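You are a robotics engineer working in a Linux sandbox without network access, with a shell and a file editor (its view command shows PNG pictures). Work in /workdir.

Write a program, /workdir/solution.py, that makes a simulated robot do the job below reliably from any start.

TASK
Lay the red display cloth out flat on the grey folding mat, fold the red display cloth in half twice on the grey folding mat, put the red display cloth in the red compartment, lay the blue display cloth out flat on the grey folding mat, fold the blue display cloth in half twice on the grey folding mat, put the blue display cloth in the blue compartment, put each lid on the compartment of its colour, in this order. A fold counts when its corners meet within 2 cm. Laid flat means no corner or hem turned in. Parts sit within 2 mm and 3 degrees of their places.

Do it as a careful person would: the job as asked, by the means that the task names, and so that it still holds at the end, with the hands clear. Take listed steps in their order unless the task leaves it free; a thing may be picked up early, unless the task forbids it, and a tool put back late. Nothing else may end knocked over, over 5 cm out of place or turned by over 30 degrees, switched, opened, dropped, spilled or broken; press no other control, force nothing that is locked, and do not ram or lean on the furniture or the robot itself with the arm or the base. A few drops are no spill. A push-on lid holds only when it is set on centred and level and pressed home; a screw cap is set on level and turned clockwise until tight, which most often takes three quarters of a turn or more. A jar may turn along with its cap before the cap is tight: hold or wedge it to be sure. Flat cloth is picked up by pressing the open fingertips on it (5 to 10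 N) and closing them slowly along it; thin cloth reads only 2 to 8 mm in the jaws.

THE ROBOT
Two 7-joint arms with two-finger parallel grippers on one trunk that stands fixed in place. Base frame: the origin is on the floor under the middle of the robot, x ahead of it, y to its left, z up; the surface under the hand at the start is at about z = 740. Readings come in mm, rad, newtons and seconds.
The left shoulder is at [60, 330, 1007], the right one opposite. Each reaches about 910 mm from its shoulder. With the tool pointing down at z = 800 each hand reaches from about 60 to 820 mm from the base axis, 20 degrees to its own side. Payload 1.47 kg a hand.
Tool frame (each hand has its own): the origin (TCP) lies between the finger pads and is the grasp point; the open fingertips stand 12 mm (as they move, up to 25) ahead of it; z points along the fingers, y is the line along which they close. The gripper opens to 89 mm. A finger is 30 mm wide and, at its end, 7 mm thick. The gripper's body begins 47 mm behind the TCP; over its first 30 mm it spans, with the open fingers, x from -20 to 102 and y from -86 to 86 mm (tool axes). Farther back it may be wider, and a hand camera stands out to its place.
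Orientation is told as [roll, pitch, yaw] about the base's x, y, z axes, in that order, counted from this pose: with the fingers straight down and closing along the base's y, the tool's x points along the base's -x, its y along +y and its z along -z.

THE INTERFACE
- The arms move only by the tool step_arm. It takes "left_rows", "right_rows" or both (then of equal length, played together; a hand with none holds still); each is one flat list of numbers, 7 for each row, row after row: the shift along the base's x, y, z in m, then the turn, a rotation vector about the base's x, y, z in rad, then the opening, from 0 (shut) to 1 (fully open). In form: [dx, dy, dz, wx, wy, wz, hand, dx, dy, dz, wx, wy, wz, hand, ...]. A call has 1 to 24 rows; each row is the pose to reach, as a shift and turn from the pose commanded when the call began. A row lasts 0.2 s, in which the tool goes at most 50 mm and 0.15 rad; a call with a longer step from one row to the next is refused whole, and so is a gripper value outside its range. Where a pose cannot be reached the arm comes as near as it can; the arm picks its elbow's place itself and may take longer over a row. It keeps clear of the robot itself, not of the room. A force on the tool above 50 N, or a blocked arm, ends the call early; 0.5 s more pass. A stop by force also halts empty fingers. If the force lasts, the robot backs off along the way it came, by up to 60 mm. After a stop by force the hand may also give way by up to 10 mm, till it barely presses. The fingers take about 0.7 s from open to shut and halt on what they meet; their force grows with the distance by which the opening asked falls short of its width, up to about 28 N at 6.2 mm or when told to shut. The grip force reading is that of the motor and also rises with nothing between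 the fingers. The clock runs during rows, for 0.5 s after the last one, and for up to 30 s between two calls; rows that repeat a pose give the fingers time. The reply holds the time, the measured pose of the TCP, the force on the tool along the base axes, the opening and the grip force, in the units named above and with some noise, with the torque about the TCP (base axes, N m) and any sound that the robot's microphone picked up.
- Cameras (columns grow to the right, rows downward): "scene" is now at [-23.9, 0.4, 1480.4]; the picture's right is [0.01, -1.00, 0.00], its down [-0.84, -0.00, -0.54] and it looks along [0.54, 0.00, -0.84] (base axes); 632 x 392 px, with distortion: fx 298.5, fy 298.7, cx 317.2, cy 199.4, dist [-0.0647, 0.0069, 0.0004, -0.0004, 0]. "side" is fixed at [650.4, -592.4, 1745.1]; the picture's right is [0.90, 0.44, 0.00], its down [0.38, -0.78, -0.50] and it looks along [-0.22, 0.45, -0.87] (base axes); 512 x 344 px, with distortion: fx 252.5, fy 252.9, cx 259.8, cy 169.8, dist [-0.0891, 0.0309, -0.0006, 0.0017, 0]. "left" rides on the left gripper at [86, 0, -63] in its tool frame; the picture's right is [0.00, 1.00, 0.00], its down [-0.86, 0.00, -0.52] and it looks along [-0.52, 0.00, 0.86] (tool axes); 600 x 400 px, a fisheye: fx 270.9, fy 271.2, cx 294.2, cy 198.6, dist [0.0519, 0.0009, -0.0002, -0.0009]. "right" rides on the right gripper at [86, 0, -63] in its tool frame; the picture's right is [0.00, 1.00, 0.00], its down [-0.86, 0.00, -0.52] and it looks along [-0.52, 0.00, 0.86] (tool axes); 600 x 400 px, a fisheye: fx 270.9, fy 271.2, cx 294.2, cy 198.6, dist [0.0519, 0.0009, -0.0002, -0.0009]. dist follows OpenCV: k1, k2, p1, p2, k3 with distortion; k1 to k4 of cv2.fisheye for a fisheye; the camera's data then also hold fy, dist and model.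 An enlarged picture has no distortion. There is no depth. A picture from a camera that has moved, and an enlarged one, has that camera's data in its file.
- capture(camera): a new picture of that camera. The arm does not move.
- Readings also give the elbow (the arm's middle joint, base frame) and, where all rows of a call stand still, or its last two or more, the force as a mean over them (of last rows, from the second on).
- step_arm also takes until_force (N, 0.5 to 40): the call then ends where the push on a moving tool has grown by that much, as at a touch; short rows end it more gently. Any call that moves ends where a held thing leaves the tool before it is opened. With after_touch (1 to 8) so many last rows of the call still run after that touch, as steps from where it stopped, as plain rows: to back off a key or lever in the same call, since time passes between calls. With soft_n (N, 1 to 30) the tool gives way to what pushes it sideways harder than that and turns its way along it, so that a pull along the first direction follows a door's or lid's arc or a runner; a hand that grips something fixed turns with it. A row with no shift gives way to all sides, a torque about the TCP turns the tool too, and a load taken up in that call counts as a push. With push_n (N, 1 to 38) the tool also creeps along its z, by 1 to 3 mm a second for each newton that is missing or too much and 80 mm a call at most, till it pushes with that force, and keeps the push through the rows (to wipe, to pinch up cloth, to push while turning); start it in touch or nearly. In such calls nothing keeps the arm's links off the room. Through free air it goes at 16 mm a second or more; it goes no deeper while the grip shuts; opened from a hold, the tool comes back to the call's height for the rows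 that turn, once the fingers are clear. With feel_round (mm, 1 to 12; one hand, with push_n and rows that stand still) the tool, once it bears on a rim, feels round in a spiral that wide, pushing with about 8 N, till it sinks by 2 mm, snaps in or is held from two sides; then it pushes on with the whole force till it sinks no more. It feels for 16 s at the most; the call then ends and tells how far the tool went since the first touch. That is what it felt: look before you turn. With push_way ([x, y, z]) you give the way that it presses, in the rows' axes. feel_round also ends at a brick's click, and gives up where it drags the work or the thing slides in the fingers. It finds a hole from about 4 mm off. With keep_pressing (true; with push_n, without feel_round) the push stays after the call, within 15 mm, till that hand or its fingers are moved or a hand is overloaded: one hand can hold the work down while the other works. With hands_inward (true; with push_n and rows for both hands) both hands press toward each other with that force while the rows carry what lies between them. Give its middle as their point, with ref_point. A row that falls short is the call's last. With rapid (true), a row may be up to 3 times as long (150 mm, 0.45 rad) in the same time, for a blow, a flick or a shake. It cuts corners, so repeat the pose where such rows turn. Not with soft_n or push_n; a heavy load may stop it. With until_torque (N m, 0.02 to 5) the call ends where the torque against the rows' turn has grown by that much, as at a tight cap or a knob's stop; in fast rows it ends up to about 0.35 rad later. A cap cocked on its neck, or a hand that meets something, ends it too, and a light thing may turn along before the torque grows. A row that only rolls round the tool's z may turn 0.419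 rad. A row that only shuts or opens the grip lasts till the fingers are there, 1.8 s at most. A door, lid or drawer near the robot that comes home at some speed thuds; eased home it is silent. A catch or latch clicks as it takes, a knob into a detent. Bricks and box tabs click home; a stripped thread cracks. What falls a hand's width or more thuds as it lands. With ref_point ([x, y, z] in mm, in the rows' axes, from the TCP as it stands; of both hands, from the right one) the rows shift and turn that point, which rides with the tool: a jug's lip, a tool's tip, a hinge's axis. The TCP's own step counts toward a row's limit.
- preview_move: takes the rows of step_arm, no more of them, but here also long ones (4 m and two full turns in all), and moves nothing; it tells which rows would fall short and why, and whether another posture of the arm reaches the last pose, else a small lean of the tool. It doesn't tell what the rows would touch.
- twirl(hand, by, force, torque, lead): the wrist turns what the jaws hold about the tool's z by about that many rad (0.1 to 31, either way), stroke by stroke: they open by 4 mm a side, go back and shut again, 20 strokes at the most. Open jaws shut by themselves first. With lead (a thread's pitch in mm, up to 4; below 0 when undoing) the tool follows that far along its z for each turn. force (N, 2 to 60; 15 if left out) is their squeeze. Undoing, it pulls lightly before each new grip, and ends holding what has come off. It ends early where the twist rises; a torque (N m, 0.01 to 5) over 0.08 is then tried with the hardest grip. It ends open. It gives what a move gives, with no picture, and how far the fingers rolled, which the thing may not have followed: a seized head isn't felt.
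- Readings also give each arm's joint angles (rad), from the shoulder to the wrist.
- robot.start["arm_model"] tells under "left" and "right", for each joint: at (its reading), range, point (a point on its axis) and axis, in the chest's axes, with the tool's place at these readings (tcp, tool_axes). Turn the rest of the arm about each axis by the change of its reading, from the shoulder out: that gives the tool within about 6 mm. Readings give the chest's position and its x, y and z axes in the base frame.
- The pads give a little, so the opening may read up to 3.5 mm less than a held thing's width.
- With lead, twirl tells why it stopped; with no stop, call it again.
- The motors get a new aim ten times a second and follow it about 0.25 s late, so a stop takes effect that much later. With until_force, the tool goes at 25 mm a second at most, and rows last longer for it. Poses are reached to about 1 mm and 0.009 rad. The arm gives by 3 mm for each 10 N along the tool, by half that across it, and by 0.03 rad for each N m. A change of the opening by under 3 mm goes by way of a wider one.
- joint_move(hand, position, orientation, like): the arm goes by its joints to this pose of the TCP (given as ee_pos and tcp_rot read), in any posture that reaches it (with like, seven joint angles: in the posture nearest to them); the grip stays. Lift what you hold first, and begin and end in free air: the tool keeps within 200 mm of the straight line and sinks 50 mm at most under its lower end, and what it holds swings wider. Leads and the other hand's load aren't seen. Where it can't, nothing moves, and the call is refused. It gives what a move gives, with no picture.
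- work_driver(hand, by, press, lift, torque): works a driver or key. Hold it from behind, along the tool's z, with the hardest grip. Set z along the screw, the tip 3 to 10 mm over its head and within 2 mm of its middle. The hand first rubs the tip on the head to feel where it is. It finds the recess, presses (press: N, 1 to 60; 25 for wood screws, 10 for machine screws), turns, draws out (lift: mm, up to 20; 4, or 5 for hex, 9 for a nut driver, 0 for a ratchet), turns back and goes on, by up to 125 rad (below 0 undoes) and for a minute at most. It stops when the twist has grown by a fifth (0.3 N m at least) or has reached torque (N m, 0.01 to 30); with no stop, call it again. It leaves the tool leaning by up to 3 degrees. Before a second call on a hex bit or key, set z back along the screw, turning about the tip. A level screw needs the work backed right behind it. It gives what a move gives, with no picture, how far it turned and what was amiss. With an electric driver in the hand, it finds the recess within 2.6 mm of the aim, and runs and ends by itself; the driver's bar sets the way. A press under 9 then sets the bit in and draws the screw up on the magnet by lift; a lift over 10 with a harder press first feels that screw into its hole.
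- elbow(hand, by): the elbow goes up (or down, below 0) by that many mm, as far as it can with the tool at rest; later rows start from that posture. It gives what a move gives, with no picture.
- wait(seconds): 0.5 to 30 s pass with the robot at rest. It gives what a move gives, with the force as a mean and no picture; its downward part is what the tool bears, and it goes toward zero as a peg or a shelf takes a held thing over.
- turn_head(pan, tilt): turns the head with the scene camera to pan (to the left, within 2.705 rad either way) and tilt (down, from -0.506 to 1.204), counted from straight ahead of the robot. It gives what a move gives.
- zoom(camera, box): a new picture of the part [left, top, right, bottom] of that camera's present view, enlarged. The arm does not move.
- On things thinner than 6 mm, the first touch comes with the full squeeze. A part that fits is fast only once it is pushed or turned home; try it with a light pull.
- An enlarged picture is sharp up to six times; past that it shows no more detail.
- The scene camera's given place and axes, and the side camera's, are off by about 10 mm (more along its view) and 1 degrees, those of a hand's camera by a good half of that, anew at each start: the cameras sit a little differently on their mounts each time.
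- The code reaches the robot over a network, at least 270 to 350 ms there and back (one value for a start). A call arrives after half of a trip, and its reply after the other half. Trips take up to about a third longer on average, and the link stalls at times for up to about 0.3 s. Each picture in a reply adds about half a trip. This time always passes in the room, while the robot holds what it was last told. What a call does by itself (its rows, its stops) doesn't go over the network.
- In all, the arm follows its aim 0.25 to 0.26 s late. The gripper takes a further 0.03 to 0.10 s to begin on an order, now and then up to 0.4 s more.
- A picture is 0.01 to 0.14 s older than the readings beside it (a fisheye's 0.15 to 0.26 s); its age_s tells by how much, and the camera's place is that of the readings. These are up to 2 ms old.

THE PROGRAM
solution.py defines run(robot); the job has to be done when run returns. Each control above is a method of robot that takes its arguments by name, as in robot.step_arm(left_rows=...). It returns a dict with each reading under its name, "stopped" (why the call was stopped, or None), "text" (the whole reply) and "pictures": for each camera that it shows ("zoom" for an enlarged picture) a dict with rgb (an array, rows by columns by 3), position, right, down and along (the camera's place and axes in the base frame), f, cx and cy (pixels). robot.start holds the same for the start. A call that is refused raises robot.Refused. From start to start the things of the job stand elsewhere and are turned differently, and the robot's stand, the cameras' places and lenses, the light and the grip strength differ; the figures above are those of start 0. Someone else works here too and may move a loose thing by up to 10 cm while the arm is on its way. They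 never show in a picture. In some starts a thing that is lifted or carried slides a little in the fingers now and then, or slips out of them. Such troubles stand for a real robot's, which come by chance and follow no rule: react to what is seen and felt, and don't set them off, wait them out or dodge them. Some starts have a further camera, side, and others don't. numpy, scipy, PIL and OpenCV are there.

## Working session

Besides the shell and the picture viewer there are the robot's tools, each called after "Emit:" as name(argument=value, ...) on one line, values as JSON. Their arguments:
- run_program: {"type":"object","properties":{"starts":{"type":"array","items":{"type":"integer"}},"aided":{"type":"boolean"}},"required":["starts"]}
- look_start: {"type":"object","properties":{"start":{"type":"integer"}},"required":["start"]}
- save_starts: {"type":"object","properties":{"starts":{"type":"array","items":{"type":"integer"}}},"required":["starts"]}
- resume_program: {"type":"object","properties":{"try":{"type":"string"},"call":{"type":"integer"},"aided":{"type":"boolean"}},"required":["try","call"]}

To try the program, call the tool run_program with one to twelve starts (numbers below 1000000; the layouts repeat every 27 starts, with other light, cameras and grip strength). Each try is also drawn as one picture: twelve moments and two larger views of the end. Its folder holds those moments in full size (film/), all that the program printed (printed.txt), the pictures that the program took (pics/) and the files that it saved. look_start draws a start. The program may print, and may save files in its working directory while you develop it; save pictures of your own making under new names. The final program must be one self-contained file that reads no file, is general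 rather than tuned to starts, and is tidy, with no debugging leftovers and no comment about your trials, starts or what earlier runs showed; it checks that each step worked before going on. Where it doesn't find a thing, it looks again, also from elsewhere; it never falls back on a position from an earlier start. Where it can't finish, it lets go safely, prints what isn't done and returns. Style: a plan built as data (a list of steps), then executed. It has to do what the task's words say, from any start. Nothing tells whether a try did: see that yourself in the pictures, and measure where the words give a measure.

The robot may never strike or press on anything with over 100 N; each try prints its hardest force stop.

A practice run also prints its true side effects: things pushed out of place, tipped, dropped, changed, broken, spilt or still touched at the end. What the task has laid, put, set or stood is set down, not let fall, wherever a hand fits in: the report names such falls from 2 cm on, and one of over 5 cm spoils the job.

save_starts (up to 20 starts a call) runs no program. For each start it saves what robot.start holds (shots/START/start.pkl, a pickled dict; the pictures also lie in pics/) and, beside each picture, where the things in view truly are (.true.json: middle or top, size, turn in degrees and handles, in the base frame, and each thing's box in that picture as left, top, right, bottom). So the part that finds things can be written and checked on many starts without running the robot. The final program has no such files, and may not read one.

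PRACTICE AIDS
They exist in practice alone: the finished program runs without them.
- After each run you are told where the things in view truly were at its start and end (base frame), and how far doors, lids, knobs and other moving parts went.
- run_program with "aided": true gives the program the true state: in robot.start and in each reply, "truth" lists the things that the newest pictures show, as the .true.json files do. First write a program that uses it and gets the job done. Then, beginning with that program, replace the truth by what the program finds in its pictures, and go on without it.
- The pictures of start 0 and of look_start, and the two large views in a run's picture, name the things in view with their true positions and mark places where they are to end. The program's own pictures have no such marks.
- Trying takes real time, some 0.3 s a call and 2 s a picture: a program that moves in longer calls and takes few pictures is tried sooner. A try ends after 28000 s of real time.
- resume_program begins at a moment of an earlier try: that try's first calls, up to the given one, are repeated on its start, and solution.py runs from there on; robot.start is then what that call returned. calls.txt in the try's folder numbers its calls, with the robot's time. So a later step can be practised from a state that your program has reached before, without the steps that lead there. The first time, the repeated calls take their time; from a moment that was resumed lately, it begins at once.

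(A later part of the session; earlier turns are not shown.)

View /workdir/pics/m.png

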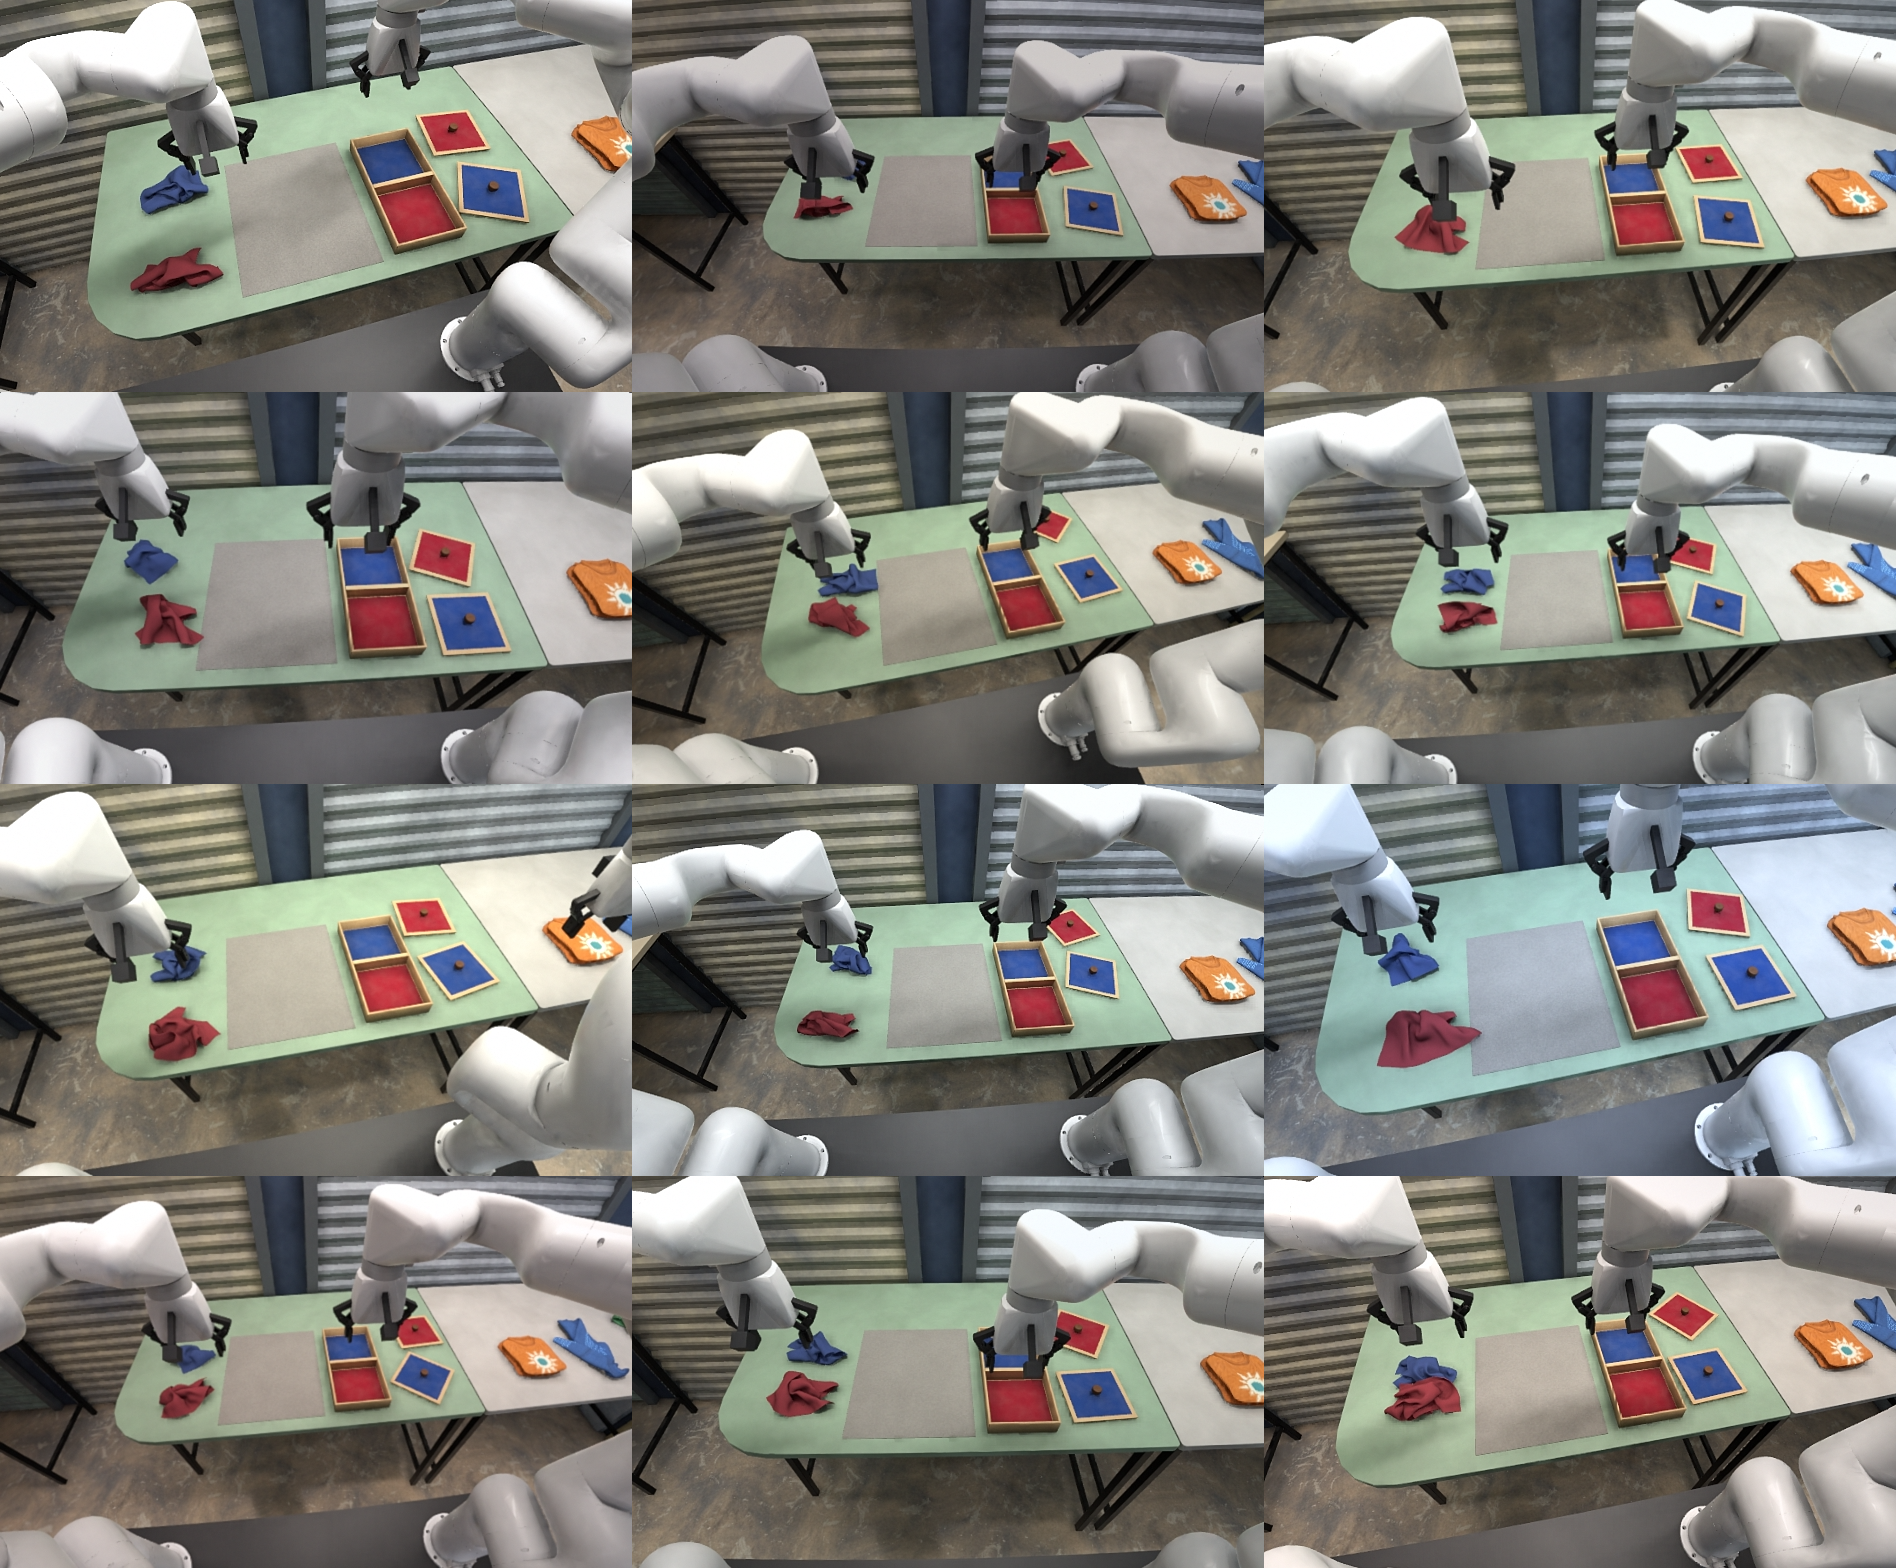

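```bash
mkdir -p /workdir/dev && cd /workdir && cat > dev/lib0.py <<'E'
import time, pickle, os
import numpy as np, cv2
from scipy.spatial.transform import Rotation as Rot
R0=np.diag([-1.,1,-1])
def rpy(r=0,p=0,y=0): return Rot.from_euler('xyz',[r,p,y]).as_matrix()@R0
def to_rpy(R): return Rot.from_matrix(R@R0.T).as_euler('xyz')
def frame(z,y):
    z=np.array(z,float);z/=np.linalg.norm(z);y=np.array(y,float);y-=z*(y@z);y/=np.linalg.norm(y)
    return np.c_[np.cross(y,z),y,z]
class B:
    def __init__(s,robot):
        s.r=robot;s.last=robot.start;s.t0=time.time();s.n=0
        s.p={};s.R={};s.g={}
        for h in('left','right'): s.sync(h); s.g[h]=1. if s.last[h+'_grip_width']>20 else 0.
    def sync(s,h):
        s.p[h]=np.array(s.last[h+'_ee_pos'],float);s.R[h]=rpy(*s.last[h+'_tcp_rot'])
    def call(s,name,**k):
        t=time.time();o=getattr(s.r,name)(**k);s.n+=1
        if 'left_ee_pos' in o: s.last=o
        print('#',s.n,name,'real %.1f'%(time.time()-t),'sim',o.get('time_s'),o.get('stopped'),list(o.get('pictures',{})),flush=True)
        if o.get('pictures'): pickle.dump(o,open('o%03d.pkl'%s.n,'wb'))
        return o
    def go(s,step=45,**kw):
        tg={h:kw.pop(h) for h in('left','right') if h in kw};n=1;d={}
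        for h,(p,R,g) in tg.items():
            p=s.p[h] if p is None else np.array(p,float);R=s.R[h] if R is None else R;g=s.g[h] if g is None else g
            dp=p-s.p[h];w=Rot.from_matrix(R@s.R[h].T).as_rotvec();d[h]=(dp,w,g,p,R)
            n=max(n,int(np.ceil(np.linalg.norm(dp)/step)),int(np.ceil(np.linalg.norm(w)/.14)))
        i=0
        while i<n:
            m=min(24,n-i)
            rows={h+'_rows':[float(x) for j in range(1,m+1) for x in (*(d[h][0]*j/n/1000),*(d[h][1]*j/n),d[h][2])] for h in d}
            o=s.call('step_arm',**rows,**kw);i+=m
            if o['stopped']:break
        for h in d:
            s.p[h],s.R[h],s.g[h]=d[h][3],d[h][4],d[h][2]
            print('   ',h,o[h+'_ee_pos'],o[h+'_tcp_rot'],o[h+'_ft_force'],o[h+'_grip_width'],o[h+'_grasp_force'],o[h+'_joint angles'])
            if o['stopped'] or kw or np.linalg.norm(s.p[h]-o[h+'_ee_pos'])>3: s.sync(h); print(o['text'])
        return o
def T(o,n):
    t=o.get('truth',[])
    if isinstance(t,dict): t=t['things']
    return next((x for x in t if x['name']==n),None)
E
cat dev/lib0.py - > solution.py <<'E'
def run(robot):
    b=B(robot);print(os.getcwd());print(robot.start['truth'])
    c=np.array(T(robot.start,'red display cloth')['centre']);mat=np.array(T(robot.start,'grey folding mat')['top'])
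    lid=np.array(T(robot.start,'blue box lid')['centre'])
    o=b.go(left=([c[0]+20,c[1],960],rpy(),1),right=([lid[0]-20,lid[1]+60,900],rpy(),1));print(o['text']);print(o.keys())
    o=b.call('capture',camera='left');print(o['text'])
    o=b.call('zoom',camera='left',box=[150,30,450,280]);print(o['text']);print({k:v for k,v in o['pictures']['zoom'].items() if k!='rgb'},o['pictures']['zoom']['rgb'].shape)
    o=b.call('zoom',camera='left',box=[250,100,350,170]);print(o['text'])
    o=b.call('zoom',camera='right',box=[100,80,400,320]);print(o['text'])
    b.go(left=([c[0],c[1],800],None,1))
    b.go(left=([c[0],c[1],745],None,1),until_force=4)
    o=b.go(left=(b.p['left']+[0,0,14],None,0));print(o['text'])
    o=b.go(left=(None,None,0));print(o['text'])
    b.go(left=([c[0],c[1],1150],None,0),right=([400,-400,1100],rpy(),1))
    b.go(left=([mat[0],mat[1],1150],None,0))
    o=b.call('turn_head',pan=0.15,tilt=0.8)
    o=b.call('capture',camera='scene');print(T(o,'red display cloth'))
    o=b.call('zoom',camera='scene',box=[216,100,416,300])
    b.go(right=([mat[0],mat[1]-300,950],frame([0.3,1,-0.3],[-1,0,0]),1))
    o=b.call('capture',camera='right');print(T(o,'red display cloth'))
    o=b.call('zoom',camera='right',box=[100,0,500,400])
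E
```

```text
(no output)
```

Emit:
run_program(starts=[0], aided=true)

```text
start 0: the program ran to its end; ended at 26 s after 17 calls; force stops 0; side effects: display cloth red is still touched; picture: runs/003_start0/film.png
truly, at the start (base frame, mm): red display cloth middle [363.0, 347.0, 761.0], its own corners [[402.0, 351.0, 743.0], [421.0, 288.0, 744.0], [406.0, 251.0, 743.0], [281.0, 377.0, 742.0]], 24% lying open; grey folding mat top [440.0, 86.0, 742.0], turned -90.0 degrees; red compartment top [337.0, -197.0, 746.0], turned -90.0 degrees; blue display cloth middle [593.0, 396.0, 760.0], its own corners [[571.0, 419.0, 741.0], [584.0, 476.0, 759.0], [686.0, 464.0, 745.0], [531.0, 369.0, 760.0]], 22% lying open; blue compartment top [513.0, -197.0, 746.0], turned -90.0 degrees; red box lid middle [592.0, -411.0, 756.0], turned 166.0 degrees; blue box lid middle [346.0, -426.0, 756.0], turned -175.0 degrees; cloth box middle [425.0, -197.0, 762.0], turned -90.0 degrees
truly, at the end (base frame, mm): red display cloth middle [442.0, 89.0, 1123.0], its own corners [[481.0, 86.0, 1123.0], [504.0, 58.0, 1105.0], [493.0, 51.0, 1085.0], [360.0, 110.0, 1062.0]], 12% lying open; grey folding mat top [440.0, 86.0, 742.0], turned -90.0 degrees; red compartment top [337.0, -197.0, 746.0], turned -90.0 degrees; blue display cloth middle [593.0, 396.0, 760.0], its own corners [[571.0, 419.0, 741.0], [584.0, 476.0, 759.0], [686.0, 464.0, 745.0], [531.0, 369.0, 760.0]], 22% lying open; blue compartment top [513.0, -197.0, 746.0], turned -90.0 degrees; red box lid middle [592.0, -411.0, 756.0], turned 166.0 degrees; blue box lid middle [346.0, -426.0, 756.0], turned -175.0 degrees; cloth box middle [425.0, -197.0, 762.0], turned -90.0 degrees
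elbow: [94.5, 315.4, 1302.9]
right_ee_pos: [397.9, -396.6, 1098.4]
right_tcp_rot: [0.0, 0.0, 0.001]
right_ft_force: [-0.4, 0.2, 0.2]
right_ft_torque: [0.02, 0.04, 0.0]
right_grip_width: 88.8
right_grasp_force: 0.1
right_joint angles: [0.792, -0.639, -0.681, 2.073, -0.384, 1.59, -2.934]
right_elbow: [-15.7, -453.2, 1267.2]
left joints allow a turn about the tool's z of: [0.524, -5.585]
chest position: [0.1, -0.0, 1007.0]
chest axes: [[1.0, 0.0, 0.0], [0.0, 1.0, 0.0], [0.0, 0.0, 1.0]]
head pan, tilt: [0.005, 0.997]
# 12 turn_head real 7.0 sim 20.2 None []
# 13 capture real 2.6 sim None None ['scene']
{'name': 'red display cloth', 'centre': [442.0, 89.0, 1123.0], 'corners': [[369.0, 70.0, 1130.0], [512.0, 62.0, 1128.0], [471.0, 135.0, 1081.0], [360.0, 110.0, 1062.0]], 'top_z': 1170.0, 'own_corners': [[481.0, 86.0, 1123.0], [504.0, 58.0, 1105.0], [492.0, 51.0, 1085.0], [360.0, 110.0, 1062.0]], 'lies_open': 0.12}
# 14 zoom real 3.3 sim None None ['zoom']
# 15 step_arm real 13.4 sim 24.2 None []
    right [422.4, -283.9, 1009.2] [0.241, -0.803, 0.644] [0.7, -0.4, -0.2] 88.8 0.0 [1.349, -2.021, -1.058, 2.639, -1.216, 1.386, -3.056]
time_s: 24.2
left_ee_pos: [440.8, 87.8, 1147.0]
left_tcp_rot: [0.0, 0.002, 0.0]
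left_ft_force: [-0.3, -0.2, -0.2]
left_ft_torque: [-0.05, -0.02, 0.0]
left_grip_width: 10.2
left_grasp_force: 25.9
left_joint angles: [1.073, -0.063, -0.483, 1.585, -0.028, 1.613, -2.552]
left_elbow: [94.5, 315.4, 1302.9]
right_ee_pos: [422.4, -283.9, 1009.2]
right_tcp_rot: [0.241, -0.803, 0.644]
right_ft_force: [0.7, -0.4, -0.2]
right_ft_torque: [-0.02, 0.02, 0.02]
right_grip_width: 88.8
right_grasp_force: 0.0
right_joint angles: [1.349, -2.021, -1.058, 2.639, -1.216, 1.386, -3.056]
right_elbow: [46.8, -608.2, 904.3]
right hand out of reach, approached as far as the arm can: row 9 (row 9: joint 2, 7 at its end (1 is at the shoulder); short by 18.0 mm and 0.14 rad)
right joints allow a turn about the tool's z of: [6.283, 0.0]
chest position: [0.1, -0.0, 1007.0]
chest axes: [[1.0, 0.0001, 0.0], [-0.0001, 1.0, 0.0], [0.0, 0.0, 1.0]]
head pan, tilt: [0.15, 0.798]
# 16 capture real 2.9 sim None None ['right']
{'name': 'red display cloth', 'centre': [442.0, 89.0, 1123.0], 'corners': [[369.0, 70.0, 1130.0], [512.0, 62.0, 1128.0], [471.0, 135.0, 1081.0], [360.0, 110.0, 1062.0]], 'top_z': 1170.0, 'own_corners': [[481.0, 86.0, 1123.0], [504.0, 58.0, 1105.0], [493.0, 51.0, 1085.0], [360.0, 110.0, 1062.0]], 'lies_open': 0.12}
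# 17 zoom real 3.7 sim None None ['zoom']
```

```bash
cd /workdir; ls runs/003_start0 runs/003_start0/*/; grep -E '^#|^    (left|right)' runs/003_start0/printed.txt | cut -c1-220; head -c 5000 runs/003_start0/printed.txt | tail -c 3300; head -1 runs/003_start0/printed.txt; cat runs/003_start0/calls.txt | cut -c1-200
```

```text
runs/003_start0:
calls.txt
film
film.png
o002.pkl
o003.pkl
o004.pkl
o005.pkl
o013.pkl
o014.pkl
o016.pkl
o017.pkl
pics
printed.txt
solution.py

runs/003_start0/film/:
00_0s.png
01_0s.png
02_6s.png
03_6s.png
04_13s.png
05_13s.png
06_19s.png
07_19s.png
08_21s.png
09_21s.png
10_26s.png
11_26s.png

runs/003_start0/pics/:
000_left.json
000_left.png
000_right.json
000_right.png
000_scene.json
000_scene.png
000_side.json
000_side.png
002_left.json
002_left.png
003_zoom.json
003_zoom.png
004_zoom.json
004_zoom.png
005_zoom.json
005_zoom.png
016_scene.json
016_scene.png
017_zoom.json
017_zoom.png
019_right.json
019_right.png
020_zoom.json
020_zoom.png
# 1 step_arm real 1.5 sim 2.3 None []
    left [382.2, 346.4, 959.4] [-0.002, 0.0, 0.0] [-0.3, 0.3, -0.2] 88.8 0.1 [0.876, -0.733, -0.784, 2.503, -0.518, 1.251, -2.724]
    right [323.7, -366.0, 899.0] [0.005, 0.0, 0.0] [0.1, 0.0, 0.0] 88.8 0.1 [0.428, -0.763, -0.559, 2.798, -0.426, 1.065, -2.92]
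# 2 capture real 1.5 sim None None ['left']
# 3 zoom real 1.3 sim None None ['zoom']
# 4 zoom real 1.5 sim None None ['zoom']
# 5 zoom real 1.7 sim None None ['zoom']
# 6 step_arm real 2.3 sim 6.5 None []
    left [361.2, 348.6, 798.2] [0.0, 0.005, 0.0] [-0.6, 0.2, -1.0] 88.8 0.1 [0.977, -0.436, -1.161, 2.794, -0.691, 0.656, -2.705]
# 7 step_arm real 11.8 sim 9.5 stopped in row 2 (left hand): the force on the tool changed by as much as was asked; the commanded pose now lies on the row's line, as far along as the tool got []
    left [363.6, 344.9, 756.1] [0.001, 0.0, -0.001] [0.8, -0.2, 3.4] 88.8 0.4 [1.346, -0.211, -1.527, 2.813, -0.579, 0.396, -2.779]
# 8 step_arm real 7.7 sim 11.2 None []
    left [364.2, 344.4, 770.3] [0.002, -0.004, 0.0] [-1.2, -1.2, 3.1] 38.6 3.0 [1.168, -0.286, -1.351, 2.806, -0.642, 0.48, -2.733]
# 9 step_arm real 12.4 sim 12.9 None []
    left [365.8, 345.4, 772.2] [-0.002, -0.007, 0.0] [0.0, 0.6, 9.3] 11.8 26.2 [1.154, -0.297, -1.344, 2.803, -0.646, 0.487, -2.735]
# 10 step_arm real 19.2 sim 15.6 None []
    left [361.7, 346.7, 1147.4] [0.002, 0.004, -0.002] [0.6, 0.4, -0.2] 10.2 25.1 [0.904, -0.716, -0.56, 1.998, -0.363, 1.768, -2.754]
    right [397.8, -397.0, 1098.2] [0.0, 0.0, 0.001] [0.1, 0.0, -0.4] 88.8 0.1 [0.792, -0.641, -0.682, 2.073, -0.386, 1.59, -2.934]
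# 11 step_arm real 17.7 sim 18.6 None []
    left [440.7, 87.7, 1147.1] [0.0, 0.002, 0.0] [0.1, -0.2, -0.3] 10.2 25.9 [1.073, -0.063, -0.482, 1.585, -0.028, 1.613, -2.552]
# 12 turn_head real 7.0 sim 20.2 None []
# 13 capture real 2.6 sim None None ['scene']
# 14 zoom real 3.3 sim None None ['zoom']
# 15 step_arm real 13.4 sim 24.2 None []
    right [422.4, -283.9, 1009.2] [0.241, -0.803, 0.644] [0.7, -0.4, -0.2] 88.8 0.0 [1.349, -2.021, -1.058, 2.639, -1.216, 1.386, -3.056]
# 16 capture real 2.9 sim None None ['right']
# 17 zoom real 3.7 sim None None ['zoom']
: [382.2, 346.4, 959.4]
left_tcp_rot: [-0.002, 0.0, 0.0]
left_ft_force: [-0.3, 0.3, -0.2]
left_ft_torque: [0.02, -0.01, 0.0]
left_grip_width: 88.8
left_grasp_force: 0.1
left_joint angles: [0.876, -0.733, -0.784, 2.503, -0.518, 1.251, -2.724]
left_elbow: [-20.4, 484.3, 1249.5]
right_ee_pos: [323.7, -366.0, 899.0]
right_tcp_rot: [0.005, 0.0, 0.0]
right_ft_force: [0.1, 0.0, 0.0]
right_ft_torque: [0.0, -0.04, 0.01]
right_grip_width: 88.8
right_grasp_force: 0.1
right_joint angles: [0.428, -0.763, -0.559, 2.798, -0.426, 1.065, -2.92]
right_elbow: [-81.3, -425.7, 1249.6]
left joints allow a turn about the tool's z of: [1.047, -6.283]
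right joints allow a turn about the tool's z of: [6.283, -0.873]
chest position: [0.1, -0.0, 1007.0]
chest axes: [[1.0, 0.0, 0.0], [0.0, 1.0, 0.0], [0.0, 0.0, 1.0]]
head pan, tilt: [0.005, 0.997]
dict_keys(['stopped', 'text', 'time_s', 'left_ee_pos', 'left_tcp_rot', 'left_ft_force', 'left_ft_torque', 'left_grip_width', 'left_grasp_force', 'left_joint angles', 'left_elbow', 'right_ee_pos', 'right_tcp_rot', 'right_ft_force', 'right_ft_torque', 'right_grip_width', 'right_grasp_force', 'right_joint angles', 'right_elbow', "left joints allow a turn about the tool's z of", "right joints allow a turn about the tool's z of", 'chest position', 'chest axes', 'head pan, tilt', 'truth', 'pictures'])
# 2 capture real 1.5 sim None None ['left']
taken
# 3 zoom real 1.3 sim None None ['zoom']
1.60 times; it has an f, cx and cy of its own
{'position': array([ 295.1,  346.2, 1023.9]), 'right': array([-6.e-04,  1.e+00, -1.e-03]), 'down': array([0.8565, 0.001 , 0.5163]), 'along': array([ 5.163e-01, -5.000e-04, -8.565e-01]), 'f': 433.1, 'cx': 285.6, 'cy': 395.7, 'age_s': 0.245} (600, 600, 3)
# 4 zoom real 1.5 sim None None ['zoom']
5.72 times; it has an f, cx and cy of its own
# 5 zoom real 1.7 sim None None ['zoom']
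1.66 times; it has an f, cx and cy of its own
# 6 step_arm real 2.3 sim 6.5 None []
    left [361.2, 348.6, 798.2] [0.0, 0.005, 0.0] [-0.6, 0.2, -1.0] 88.8 0.1 [0.977, -0.436, -1.161, 2.794, -0.691, 0.656, -2.705]
time_s: 6.5
left_ee_pos: [361.2, 348.6, 798.2]
left_tcp_rot: [0.0, 0.005, 0.0]
left_ft_force: [-0.6, 0.2, -1.0]
left_ft_torque: [-0.03, -0.02, 0.01]
left_grip_width: 88.8
left_grasp_force: 0.1
left_joint angles: [0.977, -0.436, -1.161, 2.794, -0.691, 0.656, -2.705]
left_elbow: [40.1, 441.0, 1283.2]
right_ee_pos: [324.0, -365.5, 899.4]
right_tcp_rot: [0.0, 0.0, 0.001]
right_ft_force: [0.2, -0.8, 0.6]
right_ft_torque: [0.01, 0.0, -0.01]
right_grip_width: 88.8
right_grasp_force: 0.1
right_joint angles: [0.429, -0.763, -0.553, 2.798, -0.428, 1.066, -2.916]
right_elbow: [-81.3, -425.7, 1249.6]
left joints allow a turn about the tool's z of: [0.698, -6.283]
chest position: [0.1, -0.0, 1007.0]
chest axes: [[1.0, 0.0001, 0.0], [-0.0001, 1.0, 0.0], [0.0, 0.0, 1.0]]
head pan, tilt: [0.005, 0.997]
# 7 step_arm real 11.8 sim 9.5 stopped in row 2 (left hand): the force on the tool changed by as much as was asked; the commanded pose now lies on the row's line, as far along as the tool got []
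    left [363.6, 344.9, 756.1] [0.001, 0.0, -0.001] [0.8, -0.2, 3.4] 88.8 0.4 [1.346, -0.211, -1.527, 2.813, -0.579, 0.396, -2.779]
time_s: 9.5
left_ee_pos: [363.6, 344.9, 756.1]
left_tcp_rot: [0.001, 0.0, -0.001]
left_ft_force: [0.8, -0.2, 3/workdir/runs/003_start0
1 2.3 s step_arm
2 2.9 s capture
3 3.4 s zoom
4 4.0 s zoom
5 4.6 s zoom
6 6.5 s step_arm
7 9.5 s step_arm
8 11.2 s step_arm
9 12.9 s step_arm
10 15.6 s step_arm
11 18.6 s step_arm
12 20.2 s turn_head
13 20.6 s capture
14 21.2 s zoom
15 24.2 s step_arm
16 24.6 s capture
17 25.1 s zoom
```

View /workdir/runs/003_start0/film.png

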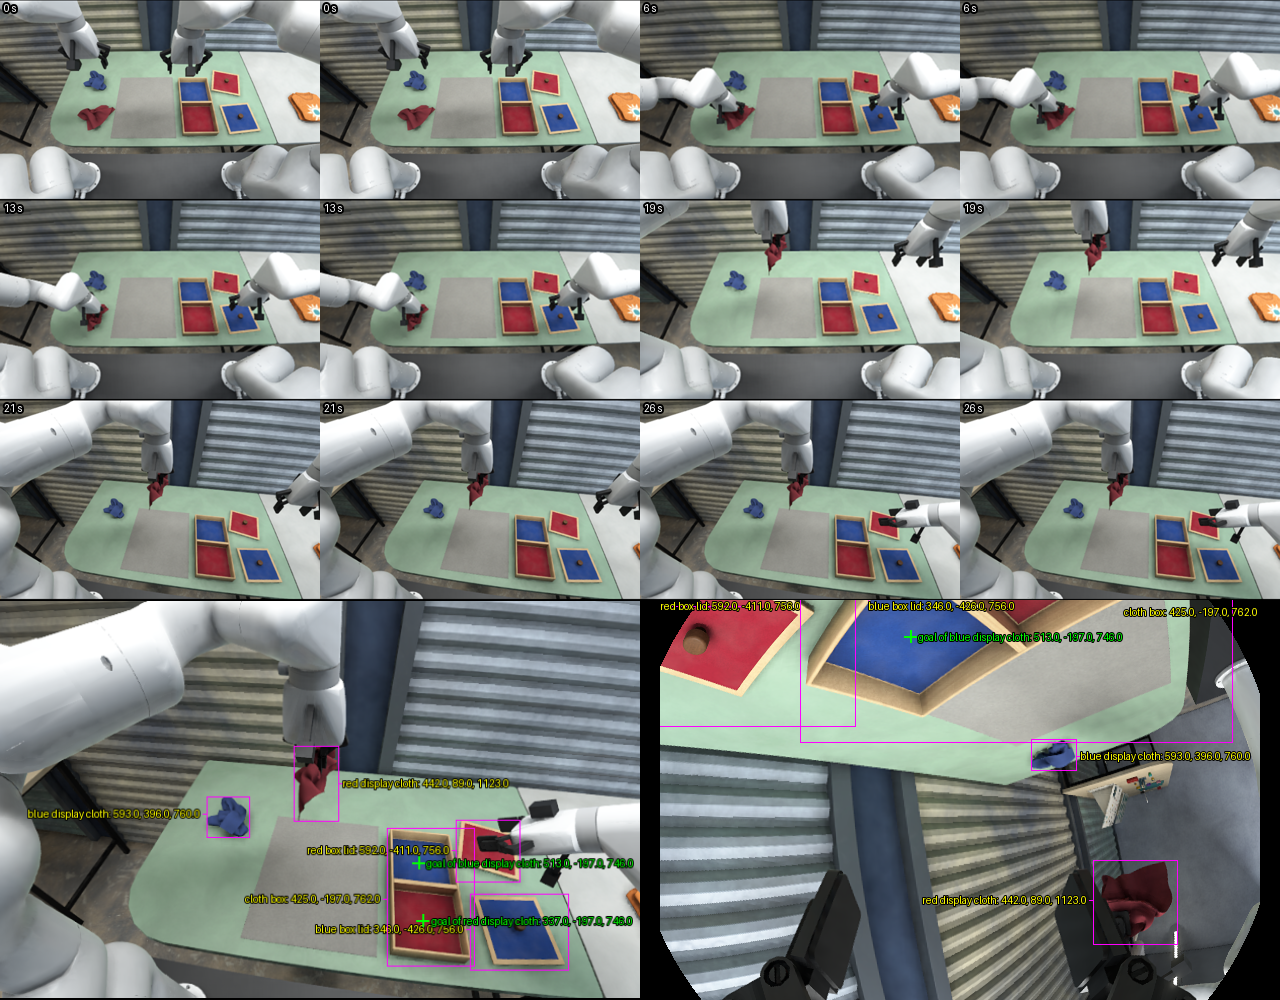

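```bash
cd /workdir && cat > dev/m.py <<'E'
import sys,cv2,numpy as np
# usage: m.py cols size files...
cols=int(sys.argv[1]);sz=int(sys.argv[2]);ims=[]
for f in sys.argv[3:]:
    im=cv2.imread(f);s=sz/max(im.shape[:2]);im=cv2.resize(im,None,fx=s,fy=s,interpolation=cv2.INTER_AREA if s<1 else cv2.INTER_CUBIC)
    cv2.putText(im,f.split('/')[-1][:-4],(3,14),0,.45,(0,255,255),1);ims.append(im)
H=max(i.shape[0] for i in ims);W=max(i.shape[1] for i in ims)
rows=(len(ims)+cols-1)//cols;o=np.zeros((rows*H,cols*W,3),np.uint8)
for k,i in enumerate(ims):o[k//cols*H:k//cols*H+i.shape[0],k%cols*W:k%cols*W+i.shape[1]]=i
cv2.imwrite('/workdir/pics/m.png',o)
E
cd runs/003_start0/pics; python3 /workdir/dev/m.py 2 600 003_zoom.png 004_zoom.png 005_zoom.png 017_zoom.png; cat 003_zoom.json 004_zoom.json 005_zoom.json 017_zoom.json 020_zoom.json
```

```text
{"position": [295.1, 346.2, 1023.9], "right": [-0.0006, 1.0, -0.001], "down": [0.8565, 0.001, 0.5163], "along": [0.5163, -0.0005, -0.8565], "f": 433.1, "cx": 285.6, "cy": 395.7, "age_s": 0.245}{"position": [295.1, 346.2, 1023.9], "right": [-0.0006, 1.0, -0.001], "down": [0.8564, 0.001, 0.5163], "along": [0.5163, -0.0005, -0.8564], "f": 1548.2, "cx": 264.3, "cy": 677.9, "age_s": 0.255}{"position": [236.8, -365.1, 962.0], "right": [-0.0007, 1.0, -0.001], "down": [0.8565, 0.0011, 0.5162], "along": [0.5162, -0.0005, -0.8565], "f": 448.5, "cx": 405.0, "cy": 296.4, "age_s": 0.212}{"position": [-11.8, 13.6, 1497.2], "right": [0.149, -0.9888, 0.0], "down": [-0.7083, -0.1067, -0.6979], "along": [0.6901, 0.1039, -0.7162], "f": 573.2, "cx": 318.1, "cy": 193.6, "age_s": 0.116}{"position": [347.6, -358.5, 989.6], "right": [-0.7204, 0.6731, 0.1669], "down": [0.2631, 0.0426, 0.9639], "along": [0.6417, 0.7383, -0.2078], "f": 272.8, "cx": 286.9, "cy": 296.6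, "age_s": 0.212}
```

View /workdir/pics/m.png

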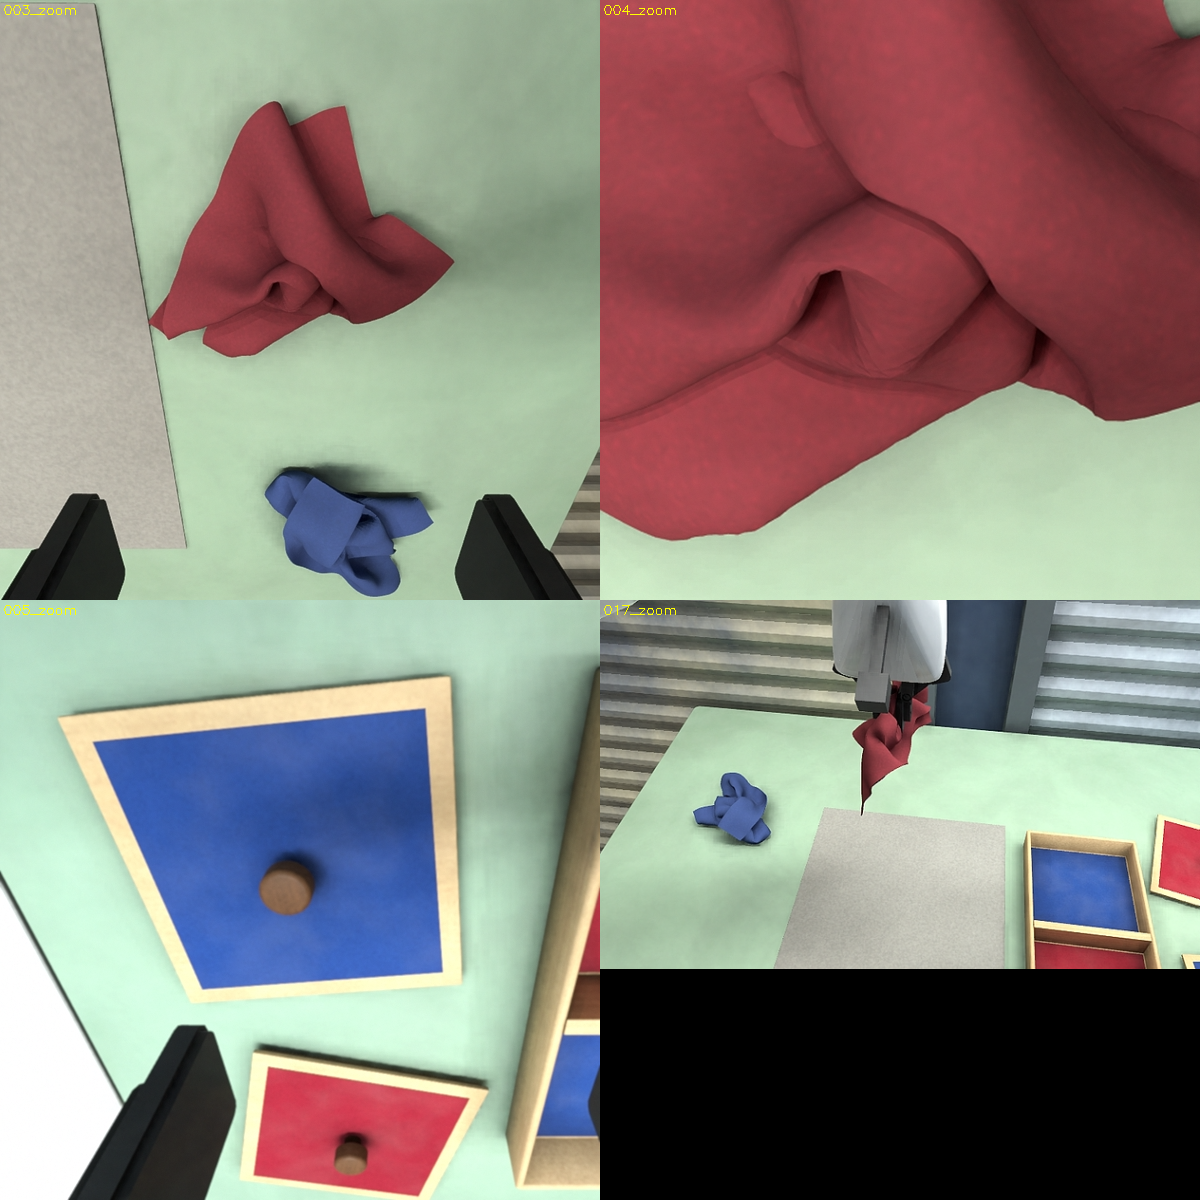

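```bash
cd /workdir && cat >> dev/lib0.py <<'E'
def path(b,step=45,**kw):
    """several waypoints in one call for one or both hands"""
    tg={h:kw.pop(h) for h in('left','right') if h in kw};seq={h:[] for h in tg};cur={h:(b.p[h],b.R[h],b.g[h]) for h in tg}
    for k in range(len(next(iter(tg.values())))):
        n=1;d={}
        for h in tg:
            p,R,g=tg[h][k][:3];p0,R0_,g0=cur[h]
            p=p0 if p is None else np.array(p,float);R=R0_ if R is None else R;g=g0 if g is None else g
            w=Rot.from_matrix(R@R0_.T).as_rotvec();d[h]=(p,R,g,w)
            n=max(n,int(np.ceil(np.linalg.norm(p-p0)/step)),int(np.ceil(np.linalg.norm(w)/.14)),tg[h][k][3] if len(tg[h][k])>3 else 1)
        for h in tg:
            p,R,g,w=d[h];p0,R0_,g0=cur[h]
            for j in range(1,n+1): seq[h].append((p0+(p-p0)*j/n,Rot.from_rotvec(w*j/n).as_matrix()@R0_,g0+(g-g0)*j/n))
            cur[h]=(p,R,g)
    N=len(next(iter(seq.values())))
    for i in range(0,N,24):
        rows={h+'_rows':[float(x) for p,R,g in seq[h][i:i+24] for x in(*((p-b.p[h])/1000),*Rot.from_matrix(R@b.R[h].T).as_rotvec(),min(1,max(0,g)))] for h in tg}
        o=b.call('step_arm',**rows,**kw)
        for h in tg:
            b.p[h],b.R[h],b.g[h]=seq[h][i:i+24][-1]
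            print('   ',h,o[h+'_ee_pos'],o[h+'_tcp_rot'],o[h+'_ft_force'],o[h+'_grip_width'],o[h+'_grasp_force'],o[h+'_joint angles'])
            if o['stopped'] or 'push_n' in kw or 'out of reach' in o['text']: b.sync(h); print([l for l in o['text'].split('\n') if not l.startswith(('left_','right_','chest','head'))])
        if o['stopped']:break
    return o
def aim(b,cam,P,half):
    """zoom of camera on base point P, half = half-size in px"""
    p=b.r.start['pictures'][cam]
    A=np.array([p['right'],p['down'],p['along']]);pos=p['position']
    if cam in('left','right'):
        Rs=rpy(*b.r.start[cam+'_tcp_rot']);Rn=rpy(*b.last[cam+'_tcp_rot'])
        A=A@Rs@Rn.T;pos=np.array(b.last[cam+'_ee_pos'])+Rn@Rs.T@(pos-b.r.start[cam+'_ee_pos'])
    v=A@(np.array(P)-pos);r=np.hypot(v[0],v[1])
    if p['model']=='fisheye': th=np.arctan2(r,v[2]);u=v[:2]/r*th*(1+p['dist'][0]*th*th)
    else: u=v[:2]/v[2];u=u*(1+p['dist'][0]*(u@u))
    x,y=u*p['f']+[p['cx'],p['cy']];H,W=p['rgb'].shape[:2]
    return b.call('zoom',camera=cam,box=[int(max(0,x-half)),int(max(0,y-half)),int(min(W,x+half)),int(min(H,y+half))])
E
cat dev/lib0.py - > solution.py <<'E'
def run(robot):
    b=B(robot);print('wall',time.strftime('%X'))
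    t=T(robot.start,'red display cloth');c=np.array(t['centre']);mat=np.array(T(robot.start,'grey folding mat')['top'])
    oc=np.array(t['own_corners']);k=np.argmax(np.linalg.norm((oc-c)[:,:2],axis=1));A=oc[k];u=(A-c)[:2];u/=np.linalg.norm(u)
    along=mat[1]>0
    yaw=np.arctan2(u[1],u[0])+(np.pi/2 if along else 0);yaw=(yaw+.2)%np.pi-.2
    g=A[:2]-u*(14 if along else 22);print('corner',k,A,u,along,yaw)
    Rv=frame([0.3,1,-0.15],[1,-0.3,0])
    path(b,left=[([*g,900],rpy(y=yaw),.45),([*g,785],None,None)],right=[([400,-300,1100],rpy(y=-1.7),1),([400,-300,1100],None,1)])
    path(b,left=[([*g,758],None,None)],until_force=5)
    o=path(b,left=[(None,None,0,6),(None,None,0,2)],push_n=7)
    o=path(b,left=[([*g,1190],None,0),([mat[0]+100,mat[1],1190],rpy(y=0),0)],right=[([mat[0]-20,mat[1]-320,1130],Rv,1),(None,None,1)])
    P=[mat[0]+100,mat[1],980]
    o=aim(b,'scene',P,70);print(T(o,'red display cloth'))
    o=aim(b,'right',P,150);print(T(o,'red display cloth'))
    o=b.call('capture',camera='left');print(T(o,'red display cloth'))
    path(b,left=[(None,rpy(y=1.57),0)])
    o=aim(b,'scene',P,70);print(T(o,'red display cloth'))
    o=aim(b,'right',P,150);print(T(o,'red display cloth'))
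    path(b,left=[([mat[0]+200,mat[1],1150],None,0),([mat[0]+120,mat[1],1040],None,0),([mat[0]-190,mat[1],790],None,0)])
    o=aim(b,'right',mat,130);print(T(o,'red display cloth'))
    print('wall',time.strftime('%X'))
E
```

```text
(no output)
```

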